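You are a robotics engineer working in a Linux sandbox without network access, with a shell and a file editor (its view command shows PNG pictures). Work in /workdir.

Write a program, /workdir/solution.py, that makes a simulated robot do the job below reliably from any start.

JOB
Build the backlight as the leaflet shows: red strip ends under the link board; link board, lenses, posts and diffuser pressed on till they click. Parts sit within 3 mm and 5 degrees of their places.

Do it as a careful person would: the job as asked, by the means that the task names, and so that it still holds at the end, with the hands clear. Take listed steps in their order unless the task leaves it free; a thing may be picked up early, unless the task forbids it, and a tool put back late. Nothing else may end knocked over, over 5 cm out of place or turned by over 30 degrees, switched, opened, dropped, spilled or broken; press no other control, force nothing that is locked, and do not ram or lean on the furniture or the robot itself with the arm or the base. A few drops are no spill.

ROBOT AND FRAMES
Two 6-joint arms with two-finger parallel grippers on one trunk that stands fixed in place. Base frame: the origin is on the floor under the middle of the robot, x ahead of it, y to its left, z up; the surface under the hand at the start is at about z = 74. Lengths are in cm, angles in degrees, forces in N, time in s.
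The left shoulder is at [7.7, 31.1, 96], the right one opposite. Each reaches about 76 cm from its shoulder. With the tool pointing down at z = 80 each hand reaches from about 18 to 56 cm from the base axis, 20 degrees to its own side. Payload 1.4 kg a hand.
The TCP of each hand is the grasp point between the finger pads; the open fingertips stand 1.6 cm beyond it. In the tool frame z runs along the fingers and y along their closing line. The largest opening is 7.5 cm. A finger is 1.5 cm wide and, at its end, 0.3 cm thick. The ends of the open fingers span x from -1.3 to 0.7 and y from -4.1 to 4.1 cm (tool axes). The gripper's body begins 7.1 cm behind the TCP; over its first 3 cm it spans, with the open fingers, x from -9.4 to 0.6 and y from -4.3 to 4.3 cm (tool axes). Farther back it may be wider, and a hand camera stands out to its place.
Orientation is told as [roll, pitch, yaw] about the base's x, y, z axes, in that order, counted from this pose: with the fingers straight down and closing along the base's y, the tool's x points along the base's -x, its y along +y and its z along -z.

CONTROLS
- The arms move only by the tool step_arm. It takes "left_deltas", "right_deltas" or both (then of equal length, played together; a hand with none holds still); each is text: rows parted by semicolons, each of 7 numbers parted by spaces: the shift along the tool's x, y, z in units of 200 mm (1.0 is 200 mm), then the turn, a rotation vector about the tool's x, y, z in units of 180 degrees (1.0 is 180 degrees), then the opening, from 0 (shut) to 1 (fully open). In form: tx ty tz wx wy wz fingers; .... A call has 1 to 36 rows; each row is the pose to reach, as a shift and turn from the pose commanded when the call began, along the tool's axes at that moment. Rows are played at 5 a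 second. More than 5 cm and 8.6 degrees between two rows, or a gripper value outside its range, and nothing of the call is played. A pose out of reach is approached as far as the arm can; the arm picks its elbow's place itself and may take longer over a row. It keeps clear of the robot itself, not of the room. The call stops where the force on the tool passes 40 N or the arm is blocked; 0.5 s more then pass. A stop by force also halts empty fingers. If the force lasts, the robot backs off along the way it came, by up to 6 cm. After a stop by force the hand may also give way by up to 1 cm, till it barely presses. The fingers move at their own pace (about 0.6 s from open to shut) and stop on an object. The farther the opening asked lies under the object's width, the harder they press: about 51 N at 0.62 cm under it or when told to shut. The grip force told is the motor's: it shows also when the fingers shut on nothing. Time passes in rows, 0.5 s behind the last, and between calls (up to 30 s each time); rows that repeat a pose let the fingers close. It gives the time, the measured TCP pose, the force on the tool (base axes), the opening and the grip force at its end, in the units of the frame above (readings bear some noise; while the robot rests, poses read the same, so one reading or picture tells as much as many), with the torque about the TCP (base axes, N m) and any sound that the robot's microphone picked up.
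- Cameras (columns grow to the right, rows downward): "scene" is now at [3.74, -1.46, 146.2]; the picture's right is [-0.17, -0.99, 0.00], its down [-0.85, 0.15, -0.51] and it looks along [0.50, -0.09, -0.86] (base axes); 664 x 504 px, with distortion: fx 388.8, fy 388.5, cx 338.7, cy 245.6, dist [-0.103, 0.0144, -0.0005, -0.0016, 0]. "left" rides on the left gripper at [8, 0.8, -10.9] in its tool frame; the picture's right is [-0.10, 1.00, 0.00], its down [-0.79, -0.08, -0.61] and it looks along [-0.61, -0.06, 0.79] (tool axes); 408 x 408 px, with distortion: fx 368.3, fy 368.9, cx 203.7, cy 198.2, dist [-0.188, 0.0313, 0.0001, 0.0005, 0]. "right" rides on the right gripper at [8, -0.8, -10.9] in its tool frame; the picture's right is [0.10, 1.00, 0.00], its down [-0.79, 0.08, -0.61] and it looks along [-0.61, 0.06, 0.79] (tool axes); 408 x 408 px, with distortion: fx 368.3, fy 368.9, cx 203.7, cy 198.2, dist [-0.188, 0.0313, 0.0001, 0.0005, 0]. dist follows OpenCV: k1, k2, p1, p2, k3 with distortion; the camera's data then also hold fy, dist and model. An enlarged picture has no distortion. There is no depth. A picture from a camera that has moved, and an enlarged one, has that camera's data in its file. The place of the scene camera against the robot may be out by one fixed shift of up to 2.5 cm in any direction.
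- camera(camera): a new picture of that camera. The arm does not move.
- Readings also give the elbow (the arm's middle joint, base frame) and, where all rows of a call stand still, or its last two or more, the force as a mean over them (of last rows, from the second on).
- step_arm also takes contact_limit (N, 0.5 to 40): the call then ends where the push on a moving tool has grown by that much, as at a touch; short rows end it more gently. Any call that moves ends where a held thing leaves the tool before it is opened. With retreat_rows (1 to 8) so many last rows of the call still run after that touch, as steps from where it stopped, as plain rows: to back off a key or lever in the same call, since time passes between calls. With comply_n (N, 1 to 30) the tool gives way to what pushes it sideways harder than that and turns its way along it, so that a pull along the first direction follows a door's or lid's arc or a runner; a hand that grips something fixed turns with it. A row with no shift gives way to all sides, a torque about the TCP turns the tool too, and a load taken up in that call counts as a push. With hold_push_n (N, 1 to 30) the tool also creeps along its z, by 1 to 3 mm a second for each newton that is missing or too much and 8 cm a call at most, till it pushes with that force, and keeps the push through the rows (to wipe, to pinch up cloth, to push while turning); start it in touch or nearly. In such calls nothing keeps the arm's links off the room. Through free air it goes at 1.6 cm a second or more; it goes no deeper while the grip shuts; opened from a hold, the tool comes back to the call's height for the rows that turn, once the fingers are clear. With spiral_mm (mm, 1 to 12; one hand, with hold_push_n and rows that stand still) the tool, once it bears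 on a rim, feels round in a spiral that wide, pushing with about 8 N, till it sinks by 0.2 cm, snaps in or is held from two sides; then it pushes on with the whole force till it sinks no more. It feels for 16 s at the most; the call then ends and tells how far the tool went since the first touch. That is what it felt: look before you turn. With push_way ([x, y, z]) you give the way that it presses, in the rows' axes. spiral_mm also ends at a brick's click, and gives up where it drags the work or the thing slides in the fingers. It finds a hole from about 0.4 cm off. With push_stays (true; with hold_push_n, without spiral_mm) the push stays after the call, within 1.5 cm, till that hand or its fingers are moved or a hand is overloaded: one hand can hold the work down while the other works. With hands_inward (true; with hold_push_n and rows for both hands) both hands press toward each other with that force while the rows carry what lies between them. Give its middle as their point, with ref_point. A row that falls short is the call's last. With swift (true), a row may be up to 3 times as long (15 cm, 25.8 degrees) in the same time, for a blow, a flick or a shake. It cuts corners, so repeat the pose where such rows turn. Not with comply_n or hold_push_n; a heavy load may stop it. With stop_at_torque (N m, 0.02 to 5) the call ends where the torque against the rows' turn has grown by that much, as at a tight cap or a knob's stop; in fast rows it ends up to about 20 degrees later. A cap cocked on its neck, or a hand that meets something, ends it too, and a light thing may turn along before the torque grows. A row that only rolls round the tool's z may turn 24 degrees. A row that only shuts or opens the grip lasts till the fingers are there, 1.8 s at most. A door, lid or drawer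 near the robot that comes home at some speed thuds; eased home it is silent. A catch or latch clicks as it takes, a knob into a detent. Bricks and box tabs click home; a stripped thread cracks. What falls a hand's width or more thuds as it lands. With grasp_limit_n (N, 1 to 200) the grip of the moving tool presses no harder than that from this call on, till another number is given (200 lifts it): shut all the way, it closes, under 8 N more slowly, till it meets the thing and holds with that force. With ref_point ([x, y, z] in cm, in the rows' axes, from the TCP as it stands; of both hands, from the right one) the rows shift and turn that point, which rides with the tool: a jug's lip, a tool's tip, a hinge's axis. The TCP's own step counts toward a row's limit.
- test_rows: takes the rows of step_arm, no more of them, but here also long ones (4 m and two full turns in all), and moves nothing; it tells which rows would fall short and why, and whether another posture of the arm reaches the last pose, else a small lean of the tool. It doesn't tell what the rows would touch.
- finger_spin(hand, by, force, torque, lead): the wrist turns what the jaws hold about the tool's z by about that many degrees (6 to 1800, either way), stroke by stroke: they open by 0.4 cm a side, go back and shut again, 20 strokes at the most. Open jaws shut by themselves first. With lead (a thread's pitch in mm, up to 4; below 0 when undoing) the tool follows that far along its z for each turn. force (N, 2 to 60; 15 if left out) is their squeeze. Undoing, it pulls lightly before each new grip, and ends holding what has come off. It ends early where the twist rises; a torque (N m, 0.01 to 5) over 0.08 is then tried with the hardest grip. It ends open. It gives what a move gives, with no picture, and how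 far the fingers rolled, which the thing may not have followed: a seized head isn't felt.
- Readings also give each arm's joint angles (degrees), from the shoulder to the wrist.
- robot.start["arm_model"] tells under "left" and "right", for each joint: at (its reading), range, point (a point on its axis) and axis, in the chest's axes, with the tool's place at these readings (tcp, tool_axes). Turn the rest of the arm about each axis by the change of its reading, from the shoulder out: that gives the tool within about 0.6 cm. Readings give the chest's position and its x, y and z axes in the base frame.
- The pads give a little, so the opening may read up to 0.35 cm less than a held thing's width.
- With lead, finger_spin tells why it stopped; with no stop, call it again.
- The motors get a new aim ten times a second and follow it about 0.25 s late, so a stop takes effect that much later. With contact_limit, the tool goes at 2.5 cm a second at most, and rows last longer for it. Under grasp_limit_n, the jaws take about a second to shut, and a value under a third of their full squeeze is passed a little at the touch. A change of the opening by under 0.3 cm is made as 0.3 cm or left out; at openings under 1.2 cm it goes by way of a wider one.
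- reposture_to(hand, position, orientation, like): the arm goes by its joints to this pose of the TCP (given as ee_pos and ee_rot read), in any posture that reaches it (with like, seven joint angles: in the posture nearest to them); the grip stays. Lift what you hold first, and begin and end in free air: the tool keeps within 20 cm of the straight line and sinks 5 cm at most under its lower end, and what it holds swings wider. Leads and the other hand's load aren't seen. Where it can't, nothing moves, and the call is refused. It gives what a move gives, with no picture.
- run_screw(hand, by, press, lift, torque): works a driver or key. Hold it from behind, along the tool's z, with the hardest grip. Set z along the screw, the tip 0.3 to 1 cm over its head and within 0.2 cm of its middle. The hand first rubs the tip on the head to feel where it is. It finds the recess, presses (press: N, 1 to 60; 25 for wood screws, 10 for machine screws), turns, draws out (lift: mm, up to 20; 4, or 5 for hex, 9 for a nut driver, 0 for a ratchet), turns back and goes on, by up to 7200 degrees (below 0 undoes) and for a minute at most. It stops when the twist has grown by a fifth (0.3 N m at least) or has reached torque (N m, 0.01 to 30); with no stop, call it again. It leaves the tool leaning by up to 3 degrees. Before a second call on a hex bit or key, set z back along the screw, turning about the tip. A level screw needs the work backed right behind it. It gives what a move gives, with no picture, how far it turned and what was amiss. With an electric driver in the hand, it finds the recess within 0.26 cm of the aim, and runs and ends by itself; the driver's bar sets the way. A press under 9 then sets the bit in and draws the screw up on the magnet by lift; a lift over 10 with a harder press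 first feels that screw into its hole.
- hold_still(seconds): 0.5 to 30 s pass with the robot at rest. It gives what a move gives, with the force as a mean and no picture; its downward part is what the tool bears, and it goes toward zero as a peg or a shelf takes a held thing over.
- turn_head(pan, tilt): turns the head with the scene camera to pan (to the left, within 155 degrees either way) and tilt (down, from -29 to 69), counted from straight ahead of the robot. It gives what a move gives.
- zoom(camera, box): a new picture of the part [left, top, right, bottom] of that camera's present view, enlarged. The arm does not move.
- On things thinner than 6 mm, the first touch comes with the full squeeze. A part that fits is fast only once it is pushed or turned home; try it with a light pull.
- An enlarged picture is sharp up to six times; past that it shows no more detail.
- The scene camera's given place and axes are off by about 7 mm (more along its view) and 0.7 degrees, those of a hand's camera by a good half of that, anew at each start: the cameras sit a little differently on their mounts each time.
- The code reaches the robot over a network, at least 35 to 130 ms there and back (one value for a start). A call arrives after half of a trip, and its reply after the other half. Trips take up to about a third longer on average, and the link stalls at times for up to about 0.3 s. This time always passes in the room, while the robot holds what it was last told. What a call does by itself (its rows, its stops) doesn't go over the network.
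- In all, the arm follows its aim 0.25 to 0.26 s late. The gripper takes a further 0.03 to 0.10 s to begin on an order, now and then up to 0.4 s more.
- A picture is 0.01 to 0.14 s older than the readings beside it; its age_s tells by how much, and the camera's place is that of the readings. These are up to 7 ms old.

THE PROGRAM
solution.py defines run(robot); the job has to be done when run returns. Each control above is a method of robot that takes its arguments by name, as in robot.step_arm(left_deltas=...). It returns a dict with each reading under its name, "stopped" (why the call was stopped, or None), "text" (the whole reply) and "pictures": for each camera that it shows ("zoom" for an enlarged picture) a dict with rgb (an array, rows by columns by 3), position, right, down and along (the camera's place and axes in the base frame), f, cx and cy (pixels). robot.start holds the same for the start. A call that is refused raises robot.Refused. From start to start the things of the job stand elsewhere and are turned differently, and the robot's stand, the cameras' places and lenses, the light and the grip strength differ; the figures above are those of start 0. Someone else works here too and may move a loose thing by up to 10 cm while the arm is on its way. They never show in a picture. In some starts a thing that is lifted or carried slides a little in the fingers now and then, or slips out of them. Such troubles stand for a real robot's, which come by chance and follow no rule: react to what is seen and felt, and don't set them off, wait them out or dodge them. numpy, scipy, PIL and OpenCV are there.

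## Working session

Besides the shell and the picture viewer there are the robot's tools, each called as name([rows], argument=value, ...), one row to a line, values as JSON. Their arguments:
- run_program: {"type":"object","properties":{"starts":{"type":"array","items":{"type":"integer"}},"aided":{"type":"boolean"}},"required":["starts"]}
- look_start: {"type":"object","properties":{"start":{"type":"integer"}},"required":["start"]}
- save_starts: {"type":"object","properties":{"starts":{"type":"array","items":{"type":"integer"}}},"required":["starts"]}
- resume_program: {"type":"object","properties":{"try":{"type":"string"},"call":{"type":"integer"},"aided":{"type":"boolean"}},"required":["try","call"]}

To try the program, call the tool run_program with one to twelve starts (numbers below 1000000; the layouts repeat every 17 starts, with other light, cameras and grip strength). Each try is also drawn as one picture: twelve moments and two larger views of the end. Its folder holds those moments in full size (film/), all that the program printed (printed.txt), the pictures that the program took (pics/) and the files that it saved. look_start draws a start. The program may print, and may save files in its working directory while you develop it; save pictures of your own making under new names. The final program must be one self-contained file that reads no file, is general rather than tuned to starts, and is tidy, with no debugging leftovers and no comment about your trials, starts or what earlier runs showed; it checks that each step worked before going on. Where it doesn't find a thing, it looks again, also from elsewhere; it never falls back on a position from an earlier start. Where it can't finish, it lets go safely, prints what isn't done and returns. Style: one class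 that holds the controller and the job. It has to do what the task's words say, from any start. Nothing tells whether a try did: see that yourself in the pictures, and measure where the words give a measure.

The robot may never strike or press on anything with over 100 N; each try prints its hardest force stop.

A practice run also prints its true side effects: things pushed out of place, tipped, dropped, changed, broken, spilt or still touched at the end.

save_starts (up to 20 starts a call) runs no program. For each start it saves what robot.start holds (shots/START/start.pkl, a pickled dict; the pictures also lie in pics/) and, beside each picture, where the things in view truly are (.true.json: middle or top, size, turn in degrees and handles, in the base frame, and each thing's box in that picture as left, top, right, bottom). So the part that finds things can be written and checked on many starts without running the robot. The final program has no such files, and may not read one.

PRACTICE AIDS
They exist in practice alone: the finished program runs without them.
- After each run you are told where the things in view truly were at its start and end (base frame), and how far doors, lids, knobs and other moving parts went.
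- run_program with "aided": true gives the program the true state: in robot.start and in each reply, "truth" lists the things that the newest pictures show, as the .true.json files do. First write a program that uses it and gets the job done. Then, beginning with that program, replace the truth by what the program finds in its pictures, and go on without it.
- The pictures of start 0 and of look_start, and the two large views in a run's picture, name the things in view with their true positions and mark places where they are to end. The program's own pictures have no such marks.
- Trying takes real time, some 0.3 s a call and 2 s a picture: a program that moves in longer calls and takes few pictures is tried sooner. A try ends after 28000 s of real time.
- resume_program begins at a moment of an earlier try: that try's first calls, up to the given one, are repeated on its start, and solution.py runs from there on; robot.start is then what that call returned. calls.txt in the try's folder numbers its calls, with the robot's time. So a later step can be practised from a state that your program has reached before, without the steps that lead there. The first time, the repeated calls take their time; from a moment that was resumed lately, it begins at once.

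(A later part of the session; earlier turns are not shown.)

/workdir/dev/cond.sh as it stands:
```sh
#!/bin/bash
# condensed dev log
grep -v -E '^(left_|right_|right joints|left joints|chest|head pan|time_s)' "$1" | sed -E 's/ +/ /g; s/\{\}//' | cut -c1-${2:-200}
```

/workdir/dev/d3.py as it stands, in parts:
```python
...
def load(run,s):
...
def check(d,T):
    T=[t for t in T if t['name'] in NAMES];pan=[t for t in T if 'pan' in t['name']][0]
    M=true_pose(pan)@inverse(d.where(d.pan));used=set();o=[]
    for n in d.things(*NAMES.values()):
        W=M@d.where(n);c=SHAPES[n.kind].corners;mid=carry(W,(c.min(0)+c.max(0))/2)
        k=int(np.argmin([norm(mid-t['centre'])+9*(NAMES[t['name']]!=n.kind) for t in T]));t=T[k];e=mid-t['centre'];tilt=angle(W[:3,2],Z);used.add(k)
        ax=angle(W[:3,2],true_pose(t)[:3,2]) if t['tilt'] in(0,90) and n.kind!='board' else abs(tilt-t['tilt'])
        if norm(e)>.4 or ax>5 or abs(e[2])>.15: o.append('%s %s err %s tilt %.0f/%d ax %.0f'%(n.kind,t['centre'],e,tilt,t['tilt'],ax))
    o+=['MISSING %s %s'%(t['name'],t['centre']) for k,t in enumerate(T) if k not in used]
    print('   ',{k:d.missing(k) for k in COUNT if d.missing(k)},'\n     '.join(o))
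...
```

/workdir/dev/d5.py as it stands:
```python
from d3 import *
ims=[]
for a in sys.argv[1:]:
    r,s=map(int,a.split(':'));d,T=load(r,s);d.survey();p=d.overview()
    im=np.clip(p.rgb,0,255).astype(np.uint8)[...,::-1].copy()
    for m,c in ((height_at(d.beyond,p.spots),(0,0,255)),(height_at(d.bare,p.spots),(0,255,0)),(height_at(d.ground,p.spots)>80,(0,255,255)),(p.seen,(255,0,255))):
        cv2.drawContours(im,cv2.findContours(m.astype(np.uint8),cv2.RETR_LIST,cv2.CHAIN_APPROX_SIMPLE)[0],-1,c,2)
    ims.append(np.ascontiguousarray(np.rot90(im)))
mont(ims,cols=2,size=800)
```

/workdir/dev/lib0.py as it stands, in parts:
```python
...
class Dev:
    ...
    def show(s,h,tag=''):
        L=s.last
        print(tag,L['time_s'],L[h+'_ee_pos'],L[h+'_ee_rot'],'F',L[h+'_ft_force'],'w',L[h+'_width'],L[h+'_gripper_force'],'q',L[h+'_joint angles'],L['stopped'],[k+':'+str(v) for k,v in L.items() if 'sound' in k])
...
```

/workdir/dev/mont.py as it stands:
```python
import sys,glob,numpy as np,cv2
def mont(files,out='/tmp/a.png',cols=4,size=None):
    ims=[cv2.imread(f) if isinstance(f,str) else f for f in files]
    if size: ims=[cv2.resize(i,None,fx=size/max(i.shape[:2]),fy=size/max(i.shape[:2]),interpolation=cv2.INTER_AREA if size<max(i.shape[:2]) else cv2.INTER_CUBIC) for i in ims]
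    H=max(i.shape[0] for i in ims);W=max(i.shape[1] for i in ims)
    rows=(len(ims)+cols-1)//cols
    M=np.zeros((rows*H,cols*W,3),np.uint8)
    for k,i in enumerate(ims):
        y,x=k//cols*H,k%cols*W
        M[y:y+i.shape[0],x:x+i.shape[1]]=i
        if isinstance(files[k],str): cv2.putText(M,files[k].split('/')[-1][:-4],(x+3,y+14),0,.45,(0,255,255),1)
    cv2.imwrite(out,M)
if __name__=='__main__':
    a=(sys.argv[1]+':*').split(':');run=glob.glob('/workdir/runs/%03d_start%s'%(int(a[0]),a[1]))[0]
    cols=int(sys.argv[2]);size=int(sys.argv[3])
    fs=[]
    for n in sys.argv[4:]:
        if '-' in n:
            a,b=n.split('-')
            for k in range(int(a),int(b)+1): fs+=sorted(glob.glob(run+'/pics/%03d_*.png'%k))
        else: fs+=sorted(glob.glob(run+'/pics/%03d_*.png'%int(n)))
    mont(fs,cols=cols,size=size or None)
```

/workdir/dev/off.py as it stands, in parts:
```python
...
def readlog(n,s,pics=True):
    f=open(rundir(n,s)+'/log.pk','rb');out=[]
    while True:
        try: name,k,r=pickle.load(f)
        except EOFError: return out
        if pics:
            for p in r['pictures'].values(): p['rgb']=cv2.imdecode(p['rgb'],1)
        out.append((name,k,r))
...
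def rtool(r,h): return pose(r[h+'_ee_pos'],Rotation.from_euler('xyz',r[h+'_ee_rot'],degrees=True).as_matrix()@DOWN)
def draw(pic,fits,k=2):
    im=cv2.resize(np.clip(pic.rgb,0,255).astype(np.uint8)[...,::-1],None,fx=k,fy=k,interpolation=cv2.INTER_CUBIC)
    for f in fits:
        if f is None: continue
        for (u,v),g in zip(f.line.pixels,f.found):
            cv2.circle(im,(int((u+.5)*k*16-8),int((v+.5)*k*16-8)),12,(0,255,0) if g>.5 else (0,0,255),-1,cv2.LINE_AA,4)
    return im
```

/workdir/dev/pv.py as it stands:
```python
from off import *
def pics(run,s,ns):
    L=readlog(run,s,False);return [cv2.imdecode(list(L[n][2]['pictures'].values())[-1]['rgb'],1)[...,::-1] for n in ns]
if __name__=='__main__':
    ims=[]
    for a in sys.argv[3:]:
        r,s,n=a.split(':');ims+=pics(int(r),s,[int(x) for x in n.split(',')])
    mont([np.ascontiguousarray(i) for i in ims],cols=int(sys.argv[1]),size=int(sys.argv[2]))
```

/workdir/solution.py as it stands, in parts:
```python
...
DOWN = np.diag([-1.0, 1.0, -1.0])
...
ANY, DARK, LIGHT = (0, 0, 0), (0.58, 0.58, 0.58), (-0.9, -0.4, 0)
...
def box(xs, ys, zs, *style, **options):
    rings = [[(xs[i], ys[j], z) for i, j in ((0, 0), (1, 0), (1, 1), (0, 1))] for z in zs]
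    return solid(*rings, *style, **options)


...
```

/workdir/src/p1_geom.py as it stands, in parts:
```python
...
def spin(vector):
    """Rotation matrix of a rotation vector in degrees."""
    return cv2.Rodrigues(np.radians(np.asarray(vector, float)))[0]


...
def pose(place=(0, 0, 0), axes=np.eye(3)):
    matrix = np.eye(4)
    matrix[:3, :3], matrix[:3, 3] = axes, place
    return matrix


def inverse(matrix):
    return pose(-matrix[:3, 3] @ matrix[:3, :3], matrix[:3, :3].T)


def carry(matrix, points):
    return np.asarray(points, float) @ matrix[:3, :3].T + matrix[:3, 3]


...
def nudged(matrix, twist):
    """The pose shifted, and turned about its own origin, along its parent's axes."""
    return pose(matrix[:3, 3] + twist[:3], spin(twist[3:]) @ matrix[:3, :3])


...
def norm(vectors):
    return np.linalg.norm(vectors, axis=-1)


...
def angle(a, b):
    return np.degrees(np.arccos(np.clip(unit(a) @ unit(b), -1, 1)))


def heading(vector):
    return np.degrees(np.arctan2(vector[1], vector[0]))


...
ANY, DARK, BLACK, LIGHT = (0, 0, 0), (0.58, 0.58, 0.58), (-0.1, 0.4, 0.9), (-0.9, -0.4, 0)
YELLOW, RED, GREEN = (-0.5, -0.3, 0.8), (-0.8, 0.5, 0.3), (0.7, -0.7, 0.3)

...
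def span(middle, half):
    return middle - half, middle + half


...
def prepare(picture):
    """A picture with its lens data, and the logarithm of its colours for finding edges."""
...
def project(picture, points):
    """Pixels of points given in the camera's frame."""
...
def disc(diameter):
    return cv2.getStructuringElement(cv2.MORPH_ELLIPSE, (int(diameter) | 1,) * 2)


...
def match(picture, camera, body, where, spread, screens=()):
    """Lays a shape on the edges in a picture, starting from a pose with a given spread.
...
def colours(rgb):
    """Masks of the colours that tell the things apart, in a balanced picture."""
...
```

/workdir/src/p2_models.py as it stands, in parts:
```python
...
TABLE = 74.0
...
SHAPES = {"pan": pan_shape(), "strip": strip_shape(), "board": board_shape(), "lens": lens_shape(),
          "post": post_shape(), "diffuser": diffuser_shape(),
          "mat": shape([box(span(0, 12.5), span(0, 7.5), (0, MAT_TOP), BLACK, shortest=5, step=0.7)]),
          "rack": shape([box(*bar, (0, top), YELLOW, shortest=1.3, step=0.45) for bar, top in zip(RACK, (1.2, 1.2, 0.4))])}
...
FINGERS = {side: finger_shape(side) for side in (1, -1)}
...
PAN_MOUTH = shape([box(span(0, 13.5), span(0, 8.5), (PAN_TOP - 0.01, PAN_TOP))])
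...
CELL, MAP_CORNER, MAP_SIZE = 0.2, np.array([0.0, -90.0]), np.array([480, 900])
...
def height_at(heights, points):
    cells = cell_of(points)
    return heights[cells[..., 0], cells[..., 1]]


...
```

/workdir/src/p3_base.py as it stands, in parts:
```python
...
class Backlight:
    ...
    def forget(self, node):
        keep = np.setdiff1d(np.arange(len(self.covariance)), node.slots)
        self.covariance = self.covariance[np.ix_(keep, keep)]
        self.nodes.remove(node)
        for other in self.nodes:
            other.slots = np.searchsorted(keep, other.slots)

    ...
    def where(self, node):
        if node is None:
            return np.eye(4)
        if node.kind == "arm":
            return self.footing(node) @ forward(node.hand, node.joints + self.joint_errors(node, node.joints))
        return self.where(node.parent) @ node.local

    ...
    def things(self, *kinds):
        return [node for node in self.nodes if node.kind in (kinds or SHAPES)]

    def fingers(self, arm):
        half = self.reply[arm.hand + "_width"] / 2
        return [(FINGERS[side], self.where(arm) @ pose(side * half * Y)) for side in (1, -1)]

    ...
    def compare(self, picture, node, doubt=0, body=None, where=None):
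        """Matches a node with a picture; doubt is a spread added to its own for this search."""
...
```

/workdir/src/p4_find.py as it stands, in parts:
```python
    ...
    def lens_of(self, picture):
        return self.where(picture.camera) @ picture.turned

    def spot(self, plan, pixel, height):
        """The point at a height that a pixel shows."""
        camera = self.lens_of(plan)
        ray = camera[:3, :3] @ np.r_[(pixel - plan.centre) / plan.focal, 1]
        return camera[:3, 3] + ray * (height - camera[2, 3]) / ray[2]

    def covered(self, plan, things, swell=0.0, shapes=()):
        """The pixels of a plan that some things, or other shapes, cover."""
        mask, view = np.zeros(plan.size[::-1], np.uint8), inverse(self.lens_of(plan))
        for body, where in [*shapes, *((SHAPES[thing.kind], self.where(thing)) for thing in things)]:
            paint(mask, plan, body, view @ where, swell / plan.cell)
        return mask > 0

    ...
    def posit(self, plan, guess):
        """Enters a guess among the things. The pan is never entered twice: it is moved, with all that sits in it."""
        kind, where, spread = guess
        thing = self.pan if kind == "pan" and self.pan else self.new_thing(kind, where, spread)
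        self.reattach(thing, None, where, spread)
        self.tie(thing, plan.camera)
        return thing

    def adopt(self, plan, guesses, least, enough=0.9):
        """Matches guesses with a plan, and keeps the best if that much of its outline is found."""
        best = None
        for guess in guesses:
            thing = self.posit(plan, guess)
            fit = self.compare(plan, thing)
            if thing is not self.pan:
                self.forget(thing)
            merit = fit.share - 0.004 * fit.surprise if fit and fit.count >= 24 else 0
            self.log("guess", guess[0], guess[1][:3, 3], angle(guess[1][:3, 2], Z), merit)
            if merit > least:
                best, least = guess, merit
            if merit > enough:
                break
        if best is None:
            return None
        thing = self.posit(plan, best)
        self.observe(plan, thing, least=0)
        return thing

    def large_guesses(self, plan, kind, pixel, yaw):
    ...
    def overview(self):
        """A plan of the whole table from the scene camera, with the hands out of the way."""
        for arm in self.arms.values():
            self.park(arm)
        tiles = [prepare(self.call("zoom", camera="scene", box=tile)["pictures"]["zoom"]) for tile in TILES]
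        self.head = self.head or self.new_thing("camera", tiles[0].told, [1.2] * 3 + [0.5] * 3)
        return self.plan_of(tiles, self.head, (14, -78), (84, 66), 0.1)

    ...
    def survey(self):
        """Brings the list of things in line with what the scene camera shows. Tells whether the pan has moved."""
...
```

View /tmp/a.png

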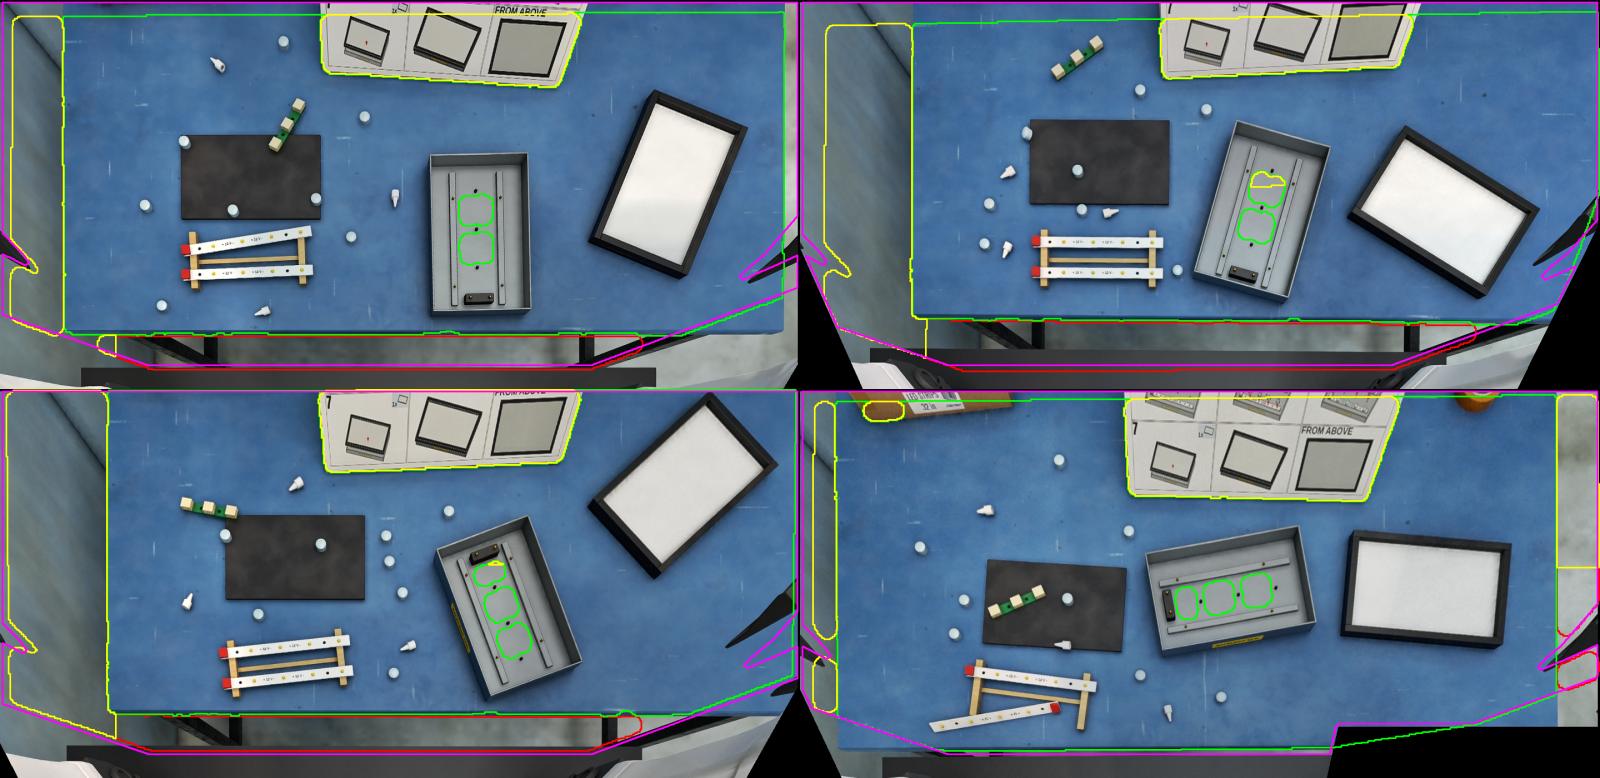

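```bash
cd /workdir; cat > /tmp/ed.py <<'EOF'
import sys
class Ed:
    def __init__(s,p): s.p='/workdir/src/'+[f for f in __import__('os').listdir('/workdir/src') if f.startswith(p)][0];s.s=open(s.p).read()
    def rep(s,a,b,n=1):
        assert s.s.count(a)==n,(s.s.count(a),a)
        s.s=s.s.replace(a,b);return s
    def between(s,a,b,new):
        i=s.s.index(a);j=s.s.index(b,i) if b else len(s.s);s.s=s.s[:i]+new+s.s[j:];return s
    def __enter__(s): return s
    def __exit__(s,t,*a):
        if t is None: open(s.p,'w').write(s.s)
EOF
cp /tmp/ed.py dev/ed.py; cd dev; python3 - <<'EOF'
from ed import Ed
with Ed('p1') as e:
    e.rep('''    plan.turned, plan.spots, plan.cell = pose(axes=camera[:3, :3].T @ axes), spots, cell
''','''    plan.turned, plan.cell = pose(axes=camera[:3, :3].T @ axes), cell
''')
with Ed('p4') as e:
    e.between('    def spot(self','    def covered','''    def spot(self, plan, pixels, height):
        """The points at a height that pixels of a plan show."""
        camera = self.lens_of(plan)
        rays = np.insert((pixels - plan.centre) / plan.focal, 2, 1, axis=-1) @ camera[:3, :3].T
        return camera[:3, 3] + rays * (height - camera[2, 3]) / rays[..., 2:]

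    def table_spots(self, plan):
        return self.spot(plan, np.dstack(np.meshgrid(*map(np.arange, plan.size))), TABLE)

''')
    e.rep("~height_at(self.beyond, plan.spots)","~height_at(self.beyond, self.table_spots(plan))")
    e.between("        other = plan.seen & (blue == 0)","        self.ground = np.float32",'''        other = plan.seen & (blue == 0) & ~self.covered(plan, self.things(), 0.5, [(PAN_MOUTH, self.where(self.pan))])
        other = cv2.morphologyEx(other.astype(np.uint8), cv2.MORPH_OPEN, disc(2.5 / plan.cell))
        other = cv2.morphologyEx(other, cv2.MORPH_CLOSE, np.ones((int(4 / plan.cell) | 1,) * 2, np.uint8)) > 0
        spots = self.table_spots(plan)
        tall = other & ((spots[..., 0] > 52) | (spots[..., 1] > 46))
        cells = np.dstack([*(MAP_CORNER[:, None, None] + CELL * np.indices(MAP_SIZE)), np.full(MAP_SIZE, TABLE)])
        pixels = np.clip(project(plan, carry(inverse(self.lens_of(plan)), cells)), 0, plan.size - 1).astype(int)
        self.bare, self.beyond, tall = (mask[pixels[..., 1], pixels[..., 0]]
                                        for mask in (table & ~other, tall | (other & ~table), tall))
''')
EOF
sed -i 's/p.spots/d.table_spots(p)/g' d5.py; sed -i "s/        if norm(e)>.4 or/        if n.kind=='pan': continue\n        if norm(e)>.6 or/" d3.py; python3 d3.py q 9:0,3,5,9,10,13,15 8:1,7,8,12,16
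```

```text
0 9.8s
    {} 
3 8.9s
    {} 
5 11.1s
    {} post [36.1, 6.5, 74.6] err [-0.14  0.03  0.05] tilt 90/90 ax 89
9 9.9s
    {} 
10 12.9s
    {'post': 2} MISSING support post [28.3, 18.9, 74.6]
     MISSING support post [72.6, 27.0, 74.6]
13 9.7s
    {} 
15 10.3s
    {} 
1 10.2s
    {} strip [26.1, 5.5, 75.0] err [-0.11 -0.06  0.17] tilt 5/3 ax 2
     board [38.6, 20.2, 74.8] err [ 0.08  0.05 -0.07] tilt 52/90 ax 38
7 10.6s
    {'lens': -2} strip [25.3, 31.0, 74.9] err [ 0.01 -0.05  0.11] tilt 43/48 ax 5
     lens [28.8, -9.2, 74.5] err [ -9.82 -16.45   0.43] tilt 86/0 ax 86
     lens [28.8, -9.2, 74.5] err [ -9.84 -13.55   0.44] tilt 85/0 ax 85
8 8.8s
    {} 
12 9.2s
    {} post [54.9, 43.6, 75.2] err [0.37 0.04 0.05] tilt 92/90 ax 93
     post [53.1, 27.2, 75.2] err [0.23 0.07 0.05] tilt 90/90 ax 90
     post [56.5, 24.4, 75.2] err [ 0.19 -0.04  0.04] tilt 91/90 ax 90
16 10.1s
    {'strip': 1} 
```

```bash
cd /workdir/dev; python3 - <<'EOF'
from ed import Ed
with Ed('p4') as e:
    e.rep('''        cells = np.dstack(''','''        floor = cv2.dilate(np.uint8(masks["light"] & plan.seen & ~table), disc(1 / plan.cell)) > 0
        cells = np.dstack(''')
    e.rep("tall | (other & ~table), tall))","tall | floor, tall))")
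    e.rep('''        blue = cv2.morphologyEx((colours(plan.rgb)["blue"] & plan.seen).astype(np.uint8), cv2.MORPH_OPEN, disc(9))
''','''        masks = colours(plan.rgb)
        blue = cv2.morphologyEx(np.uint8(masks["blue"] & plan.seen), cv2.MORPH_OPEN, disc(9))
''')
EOF
python3 d3.py v 9:10 | grep -A400 blot | tail -42 | cut -c1-150; python3 d3.py v 8:1 | grep board; cat > d6.py <<'EOF'
from d3 import *
ims=[]
for a in sys.argv[1:]:
    r,s,x,y,h=map(float,a.split(':'));d,T=load(int(r),int(s));d.survey();p=d.overview()
    fits=[d.compare(p,n) for n in d.things()];im=draw(p,fits,3)
    u,v=(project(p,carry(inverse(d.lens_of(p)),(x,y,74.5)))*3).astype(int);h=int(h*30)
    im=cv2.copyMakeBorder(im,h,h,h,h,0)
    ims.append(np.ascontiguousarray(np.rot90(im[v:v+2*h,u:u+2*h])))
mont(ims,cols=4,size=400)
EOF
python3 d6.py 8:1:38.6:20.2:8 8:16:22:15:18 9:10:72.6:27:5 8:7:25:31:15
```

```text
      blot 0.85 3.02
      guess lens [57.71 32.40 74.60] 0.08 1.00
      blot 0.85 2.95
      guess lens [45.52 23.75 74.61] 0.08 0.97
      blot 0.84 2.92
      guess lens [46.73 39.65 74.00] 0.00 0.96
      blot 0.83 2.85
      guess lens [62.52 0.39 74.00] 0.00 0.93
      blot 0.83 2.80
      guess lens [47.55 9.01 74.60] 0.08 0.95
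      blot 0.83 2.76
      guess lens [75.94 14.88 74.00] 0.00 0.96
      blot 0.83 2.75
      guess lens [28.78 36.63 74.00] 0.00 0.92
      blot 0.82 2.72
      guess lens [41.06 2.79 74.00] 0.00 0.85
      guess lens [40.32 2.77 74.90] 90.00 0.80
      guess lens [41.43 2.78 74.90] 90.00 0.80
      guess post [40.99 3.89 74.65] 90.00 0.37
      guess post [41.02 1.68 74.65] 90.00 0.39
      guess post [40.77 2.77 74.00] 0.00 0.45
      blot 0.78 3.04
      guess post [49.35 -5.08 74.65] 90.00 0.99
      blot 0.78 3.10
      guess post [72.61 27.24 74.65] 90.00 0.32
      guess post [70.88 25.86 74.65] 90.00 0.92
      blot 0.77 2.82
      guess post [27.28 19.47 74.65] 90.00 0.32
      guess post [28.04 17.39 74.65] 90.00 0.95
10 8.8s
    {} 
      peak board 0.76
      guess board [37.91 20.28 74.33] 24.04 0.58
      guess board [37.91 20.23 74.56] 43.13 0.67
      guess board [37.93 20.36 74.00] 0.00 0.45
      guess board [37.51 20.22 74.56] 39.90 0.51
      guess board [37.34 20.12 74.91] 39.90 0.50
      guess board [37.39 20.22 74.82] 93.58 0.46
      guess board [37.99 20.22 74.82] 93.58 0.59
      guess board [37.69 20.22 75.10] 180.00 0.56
      guess board [37.35 20.13 75.33] 138.57 0.53
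     board [38.6, 20.2, 74.8] err [ 0.08  0.05 -0.07] tilt 52/90 ax 38
```

View /tmp/a.png

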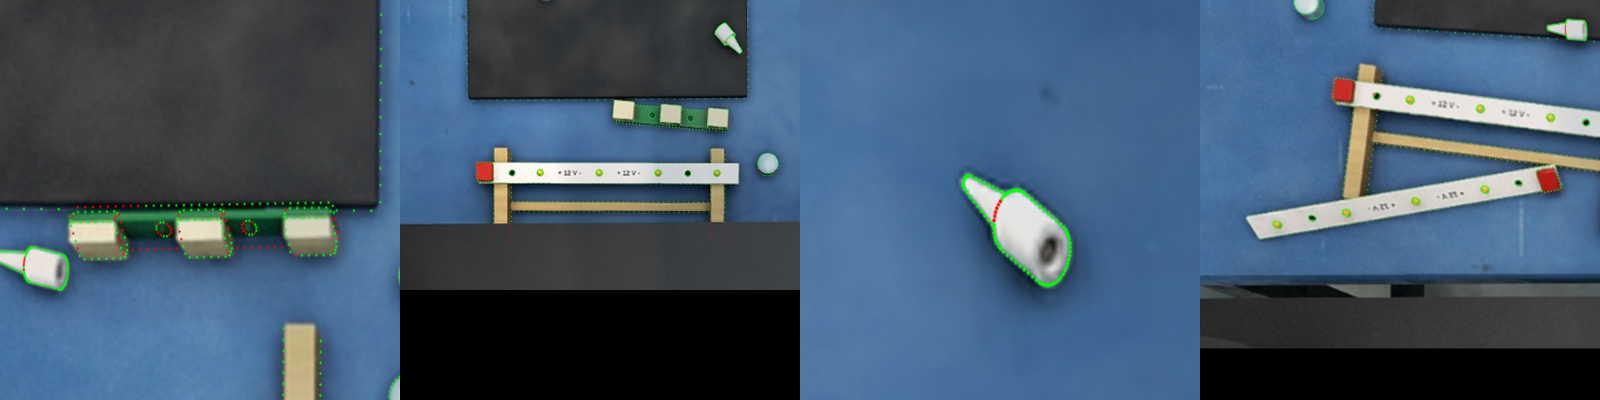

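```bash
cd /workdir/dev; for s in 13 15; do ./cond.sh ../runs/010_start$s/dev.txt 230 | grep -A22 "PICK board" | grep -E "look|PICK" | cut -c1-200; done
```

```text
PICK board right [46.28 5.19 74.56] joints [ 42.08 74.18 36.26 58.87 84.84 -22.51] hold [ 0. -0.13 1.85] lean 12
 look 4 76 
 look 1.4 78 board 0.61/139 s3 [-0.05 0.05 0.05 -0.02 -0.07 0.09] NO
 look 0 80 board 0.61/137 s4 [-0.09 0.04 0.06 -0.04 -0.04 0.12] NO
 look held 83 *board 0.64/100 s2 [ 0. 0.01 0.11 -0.57 -1.37 0.26]
 look 4 85 pan 0.89/158 s0 [ 0.04 -0.02 0.02 -0.05 -0.06 -0.03]; *board 0.69/136 s1 [-0.02 -0.02 0. -0.09 0.09 -0.02]
 look 1.6 87 pan 0.89/62 s2 [ 0.02 0.03 -0.03 -0.02 -0.05 -0.06]; *board 0.58/118 s1 [-0.02 0. 0.02 -0.13 0.12 -0.06] NO
 look hover 89 pan 0.71/42 s1 [-0. 0.03 0.03 0.05 0. 0. ]; *board 0.56/106 s1 [-0.02 0. 0.03 -0.1 0.15 -0.02] NO
```

```bash
cd /workdir/dev; grep -l "PICK board" ../runs/010_start*/dev.txt; s=$(grep -l "PICK board" ../runs/010_start*/dev.txt | sed 's/.*start//;s/\/.*//'); python3 pv.py 4 450 10:$s:78,83,87,89
```

```text
../runs/010_start13/dev.txt
```

View /tmp/a.png

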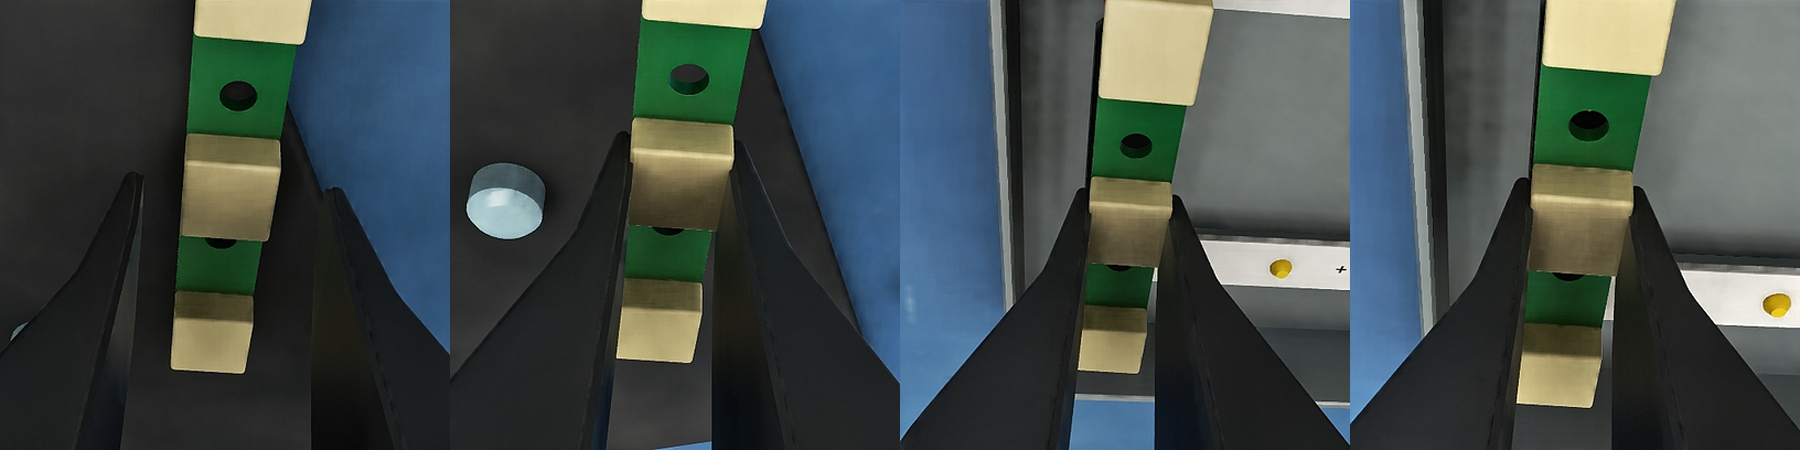

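```bash
cd /workdir/dev; cat > d7.py <<'EOF'
from off import *
L=readlog(10,13);st=L[0][2];mount=inverse(rtool(st,'right'))@prepare(st['pictures']['right']).told
ims=[]
for n in (78,83,87,89):
    pic=prepare(L[n][2]['pictures']['zoom']);w=[e[2] for e in L[:n] if 'right_width' in e[2]][-1]['right_width']
    best=None
    for lean in (12,-12):
        hold=pose((0,0,1.85+(1.4 if n==78 else 0)),spin(90*Z)@spin(-lean*Y)@DOWN)
        scr=[(FINGERS[s],pose(s*w/2*Y)) for s in (1,-1)]
        W=inverse(hold)
        for sp in (.3,.05):
            f=match(pic,mount,SHAPES['board'],W,np.diag([sp]*3+[sp*10]*3)**2,scr);W=nudged(W,f.twist)
        if best is None or f.share>best.share: best=f
    print(n,best.share,best.count);ims.append(draw(pic,[best],2))
mont(ims,cols=2,size=750)
EOF
python3 d7.py
```

```text
78 0.5160514057546423 138
83 0.574673143165504 123
87 0.5663130262959087 141
89 0.5672550825040731 134
```

View /tmp/a.png

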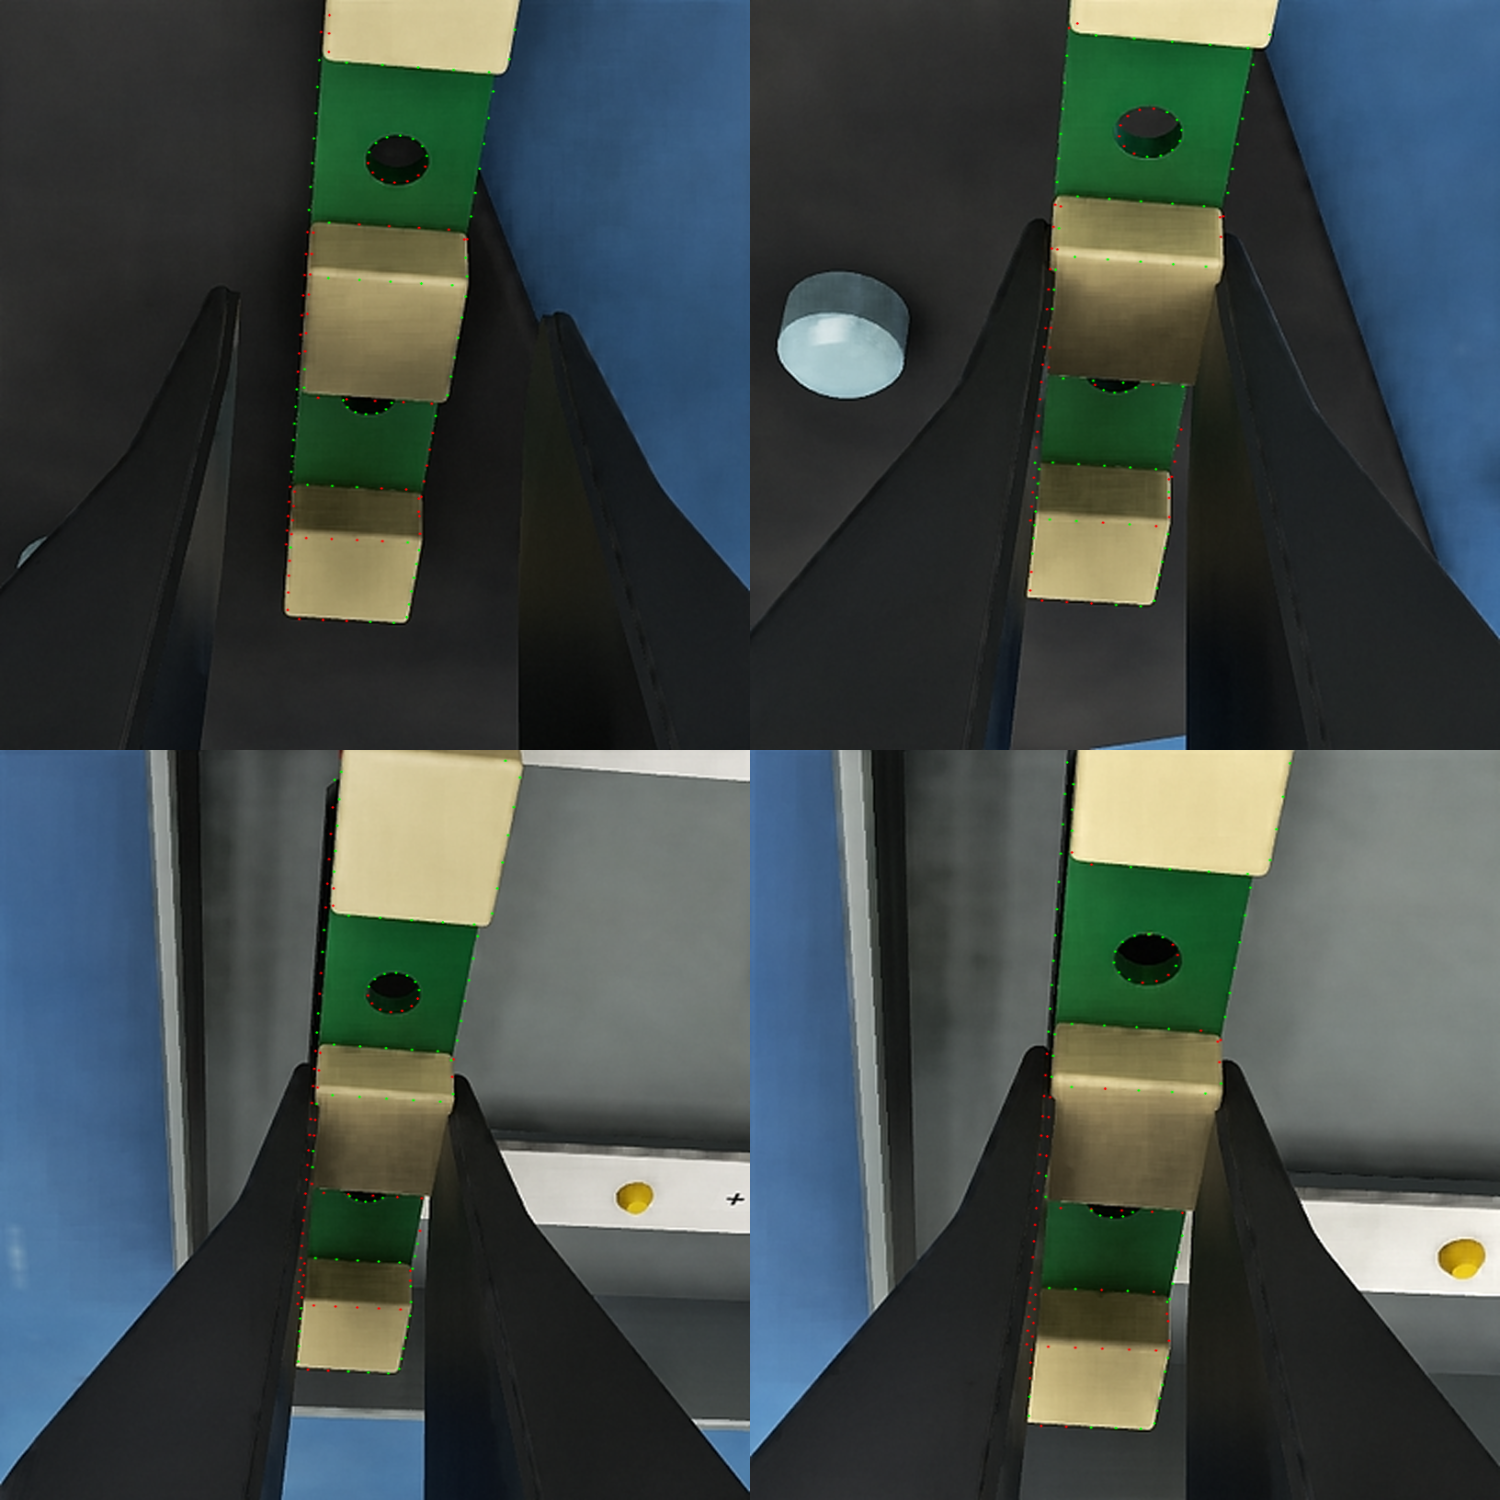

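```bash
cd /workdir/dev; python3 - <<'EOF'
from ed import Ed
with Ed('p2') as e:
    e.rep("[box(span(0, 0.75), span(y, 0.86), (0.3, 1.1), LIGHT, creases=True) for","[box(span(0, 0.785), span(y, 0.85), (0.3, 1.08), LIGHT) for")
with Ed('p1') as e:
    e.rep('''    found = clear * (abs(misses) < 1.0) * (abs(offsets) < 1.8)
''','''    tolerance = np.clip(0.035 * picture.focal[0] / norm(where[:3, 3] - camera[:3, 3]), 1, 1.8)
    found = clear * (abs(misses) < tolerance) * (abs(offsets) < tolerance + 0.8)
''')
with Ed('p3') as e:
    e.rep('''    def fingers(self, arm):
        half = self.reply[arm.hand + "_width"] / 2
''','''    def fingers(self, arm, nearer=0.0):
        half = self.reply[arm.hand + "_width"] / 2 - nearer
''')
    e.rep("return self.fingers(camera.parent) +","return self.fingers(camera.parent, 0.04) +")
EOF
sed -i 's/pose(s\*w\/2\*Y)/pose(s*(w\/2-.04)*Y)/' d7.py; python3 d7.py;  python3 d3.py v 8:1 | grep board;python3 d6.py 8:1:38.6:20.2:7 9:0:70.8:15.1:7 9:10:60:14:7 8:7:47:27:7
```

```text
78 0.8767997153554903 132
83 0.7523107518409861 116
87 0.7064434443649492 133
89 0.7220004346847534 125
      peak board 0.76
      guess board [37.91 20.28 74.33] 24.04 0.60
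      guess board [37.89 20.22 74.55] 39.44 0.62
      guess board [37.93 20.36 74.00] 0.00 0.45
      guess board [37.49 20.21 74.59] 39.90 0.44
      guess board [37.34 20.12 74.91] 39.90 0.47
      guess board [37.39 20.22 74.81] 91.10 0.45
      guess board [37.99 20.22 74.81] 91.10 0.62
      guess board [37.45 20.15 75.32] 155.50 0.54
      guess board [37.35 20.13 75.34] 139.48 0.54
      guess board [37.70 20.23 75.08] 180.00 0.55
     board [38.6, 20.2, 74.8] err [ 0.08  0.08 -0.04] tilt 57/90 ax 33
```

View /tmp/a.png

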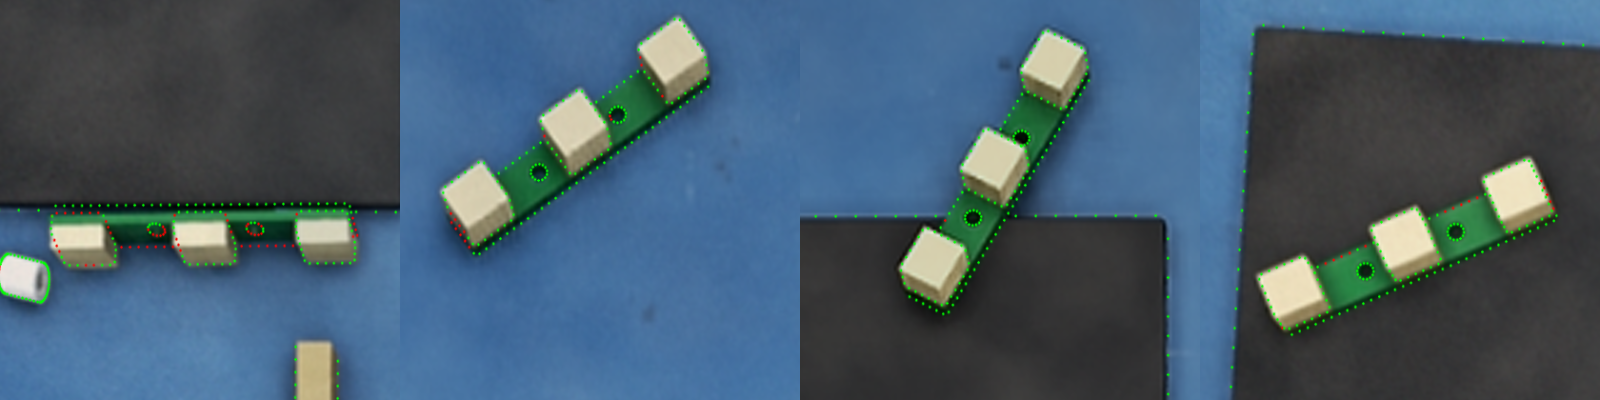

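```bash
cd /workdir/dev; cat > d8.py <<'EOF'
from d3 import *
d,T=load(8,1);d.survey();p=d.overview();b=d.things('board')[0];W=d.where(b);d.forget(b)
px=project(p,carry(inverse(d.lens_of(p)),carry(W,.3*Z)));yaw=heading(W[:3,1])-90
ims=[]
for g in d.large_guesses(p,'board',px,yaw):
    if abs(angle(g[1][:3,2],Z)-90)>10: continue
    t=d.posit(p,g);f=d.compare(p,t);d.forget(t);print(g[1][:3,3],g[1][:3,2],g[2],f.share,f.surprise,f.twist)
    im=draw(p,[f],5);u,v=(px*5).astype(int);ims.append(np.ascontiguousarray(np.rot90(im[v-350:v+350,u-150:u+150])))
mont(ims,cols=2,size=700)
EOF
python3 d8.py
```

```text
[37.01 19.97 74.81] [ 1.    0.   -0.02] [ 0.3   0.3   0.3   2.02 11.46  3.37] 0.524374427153514 7.543126516496056 [-0.78  0.04 -0.15  0.7  -5.13  1.2 ]
[37.61 19.97 74.81] [-1.   -0.   -0.02] [0.3  0.3  0.03 0.2  1.15 3.37] 0.6435835968724565 0.9128002508251468 [ 0.06  0.08 -0.   -0.02  0.66  2.3 ]
```

View /tmp/a.png

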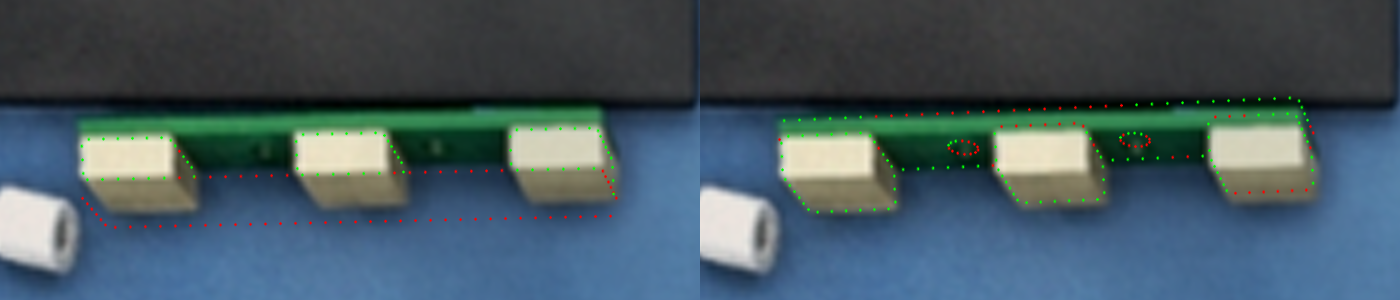

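```bash
cd /workdir/dev; python3 - <<'EOF'
from ed import Ed
with Ed('p2') as e:
    e.rep("(0.3, 1.08), LIGHT) for","(0.3, 1.08), LIGHT, creases=True) for")
with Ed('p1') as e:
    e.rep("share=found.mean(),","share=np.average(found, weights=0.3 + 0.7 * line.rim),")
EOF
python3 d7.py; python3 d8.py;  python3 d3.py v 8:1 | grep board
```

```text
78 0.8820140192749466 144
83 0.7409356514321388 127
87 0.6939005381941795 148
89 0.705347756429504 137
[37.   19.96 74.81] [ 1.    0.01 -0.02] [ 0.3   0.3   0.3   2.02 11.46  3.37] 0.5350481690122532 6.956969219009115 [-0.75  0.06 -0.19  0.77 -4.1   0.98]
[37.6  19.97 74.81] [-1.   -0.01 -0.02] [0.3  0.3  0.03 0.2  1.15 3.37] 0.6586224581717925 0.5180248233007173 [-0.03  0.03  0.    0.03 -0.76  0.75]
      peak board 0.76
      guess board [37.91 20.28 74.33] 24.04 0.61
      guess board [37.89 20.22 74.55] 39.44 0.64
      guess board [37.93 20.36 74.00] 0.00 0.46
      guess board [37.49 20.21 74.59] 39.90 0.46
      guess board [37.34 20.12 74.91] 39.90 0.47
      guess board [37.39 20.22 74.81] 91.10 0.45
      guess board [37.99 20.22 74.81] 91.10 0.60
      guess board [37.45 20.15 75.32] 155.50 0.52
      guess board [37.35 20.13 75.34] 139.48 0.53
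      guess board [37.70 20.23 75.08] 180.00 0.54
     board [38.6, 20.2, 74.8] err [ 0.09  0.07 -0.05] tilt 55/90 ax 35
```

View /tmp/a.png

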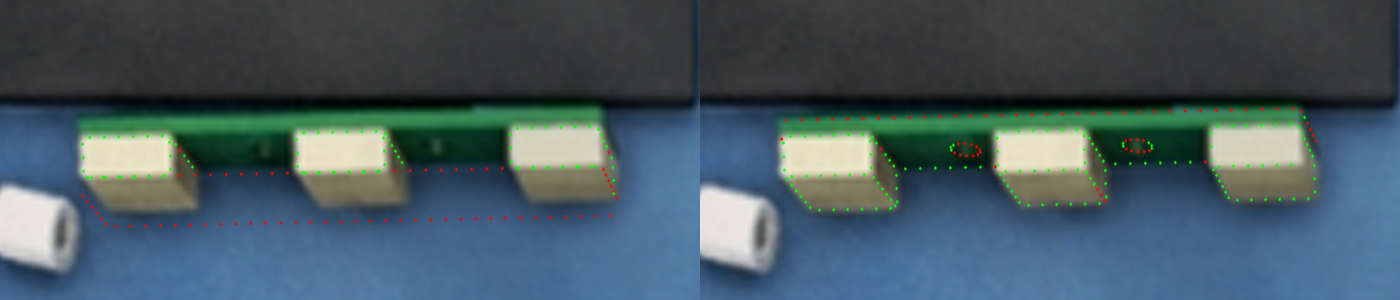

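```bash
cd /workdir/dev; sed -i 's/(0.7, -0.7, 0.3)/(0.6, -1.0, 0.35)/' ../src/p1_geom.py; python3 d7.py; python3 d3.py v 8:1 | grep board; python3 - <<'EOF'
from ed import Ed
with Ed('p4') as e:
    e.rep('''            fit = self.compare(plan, thing)
            if thing is not self.pan:
                self.forget(thing)
            merit = fit.share - 0.004 * fit.surprise if fit and fit.count >= 24 else 0
''','''            merit = self.merit(plan, thing)
            if 0.4 < merit < enough:
                merit = max(merit, self.merit(plan, thing, 0.6 * guess[2]))
            if thing is not self.pan:
                self.forget(thing)
''') if 0 else None
EOF
```

```text
78 0.9136318469293699 144
83 0.7703588604815581 128
87 0.7663185063669626 148
89 0.7476188163657126 135
      peak board 0.76
      guess board [37.91 20.28 74.33] 24.04 0.61
      guess board [37.89 20.22 74.55] 39.44 0.61
      guess board [37.93 20.36 74.00] 0.00 0.62
      guess board [37.49 20.21 74.59] 39.90 0.44
      guess board [37.34 20.12 74.91] 39.90 0.46
      guess board [37.39 20.22 74.81] 91.10 0.61
      guess board [37.99 20.22 74.81] 91.10 0.84
      guess board [37.45 20.15 75.32] 155.50 0.58
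      guess board [37.35 20.13 75.34] 139.48 0.55
      guess board [37.70 20.23 75.08] 180.00 0.63
```

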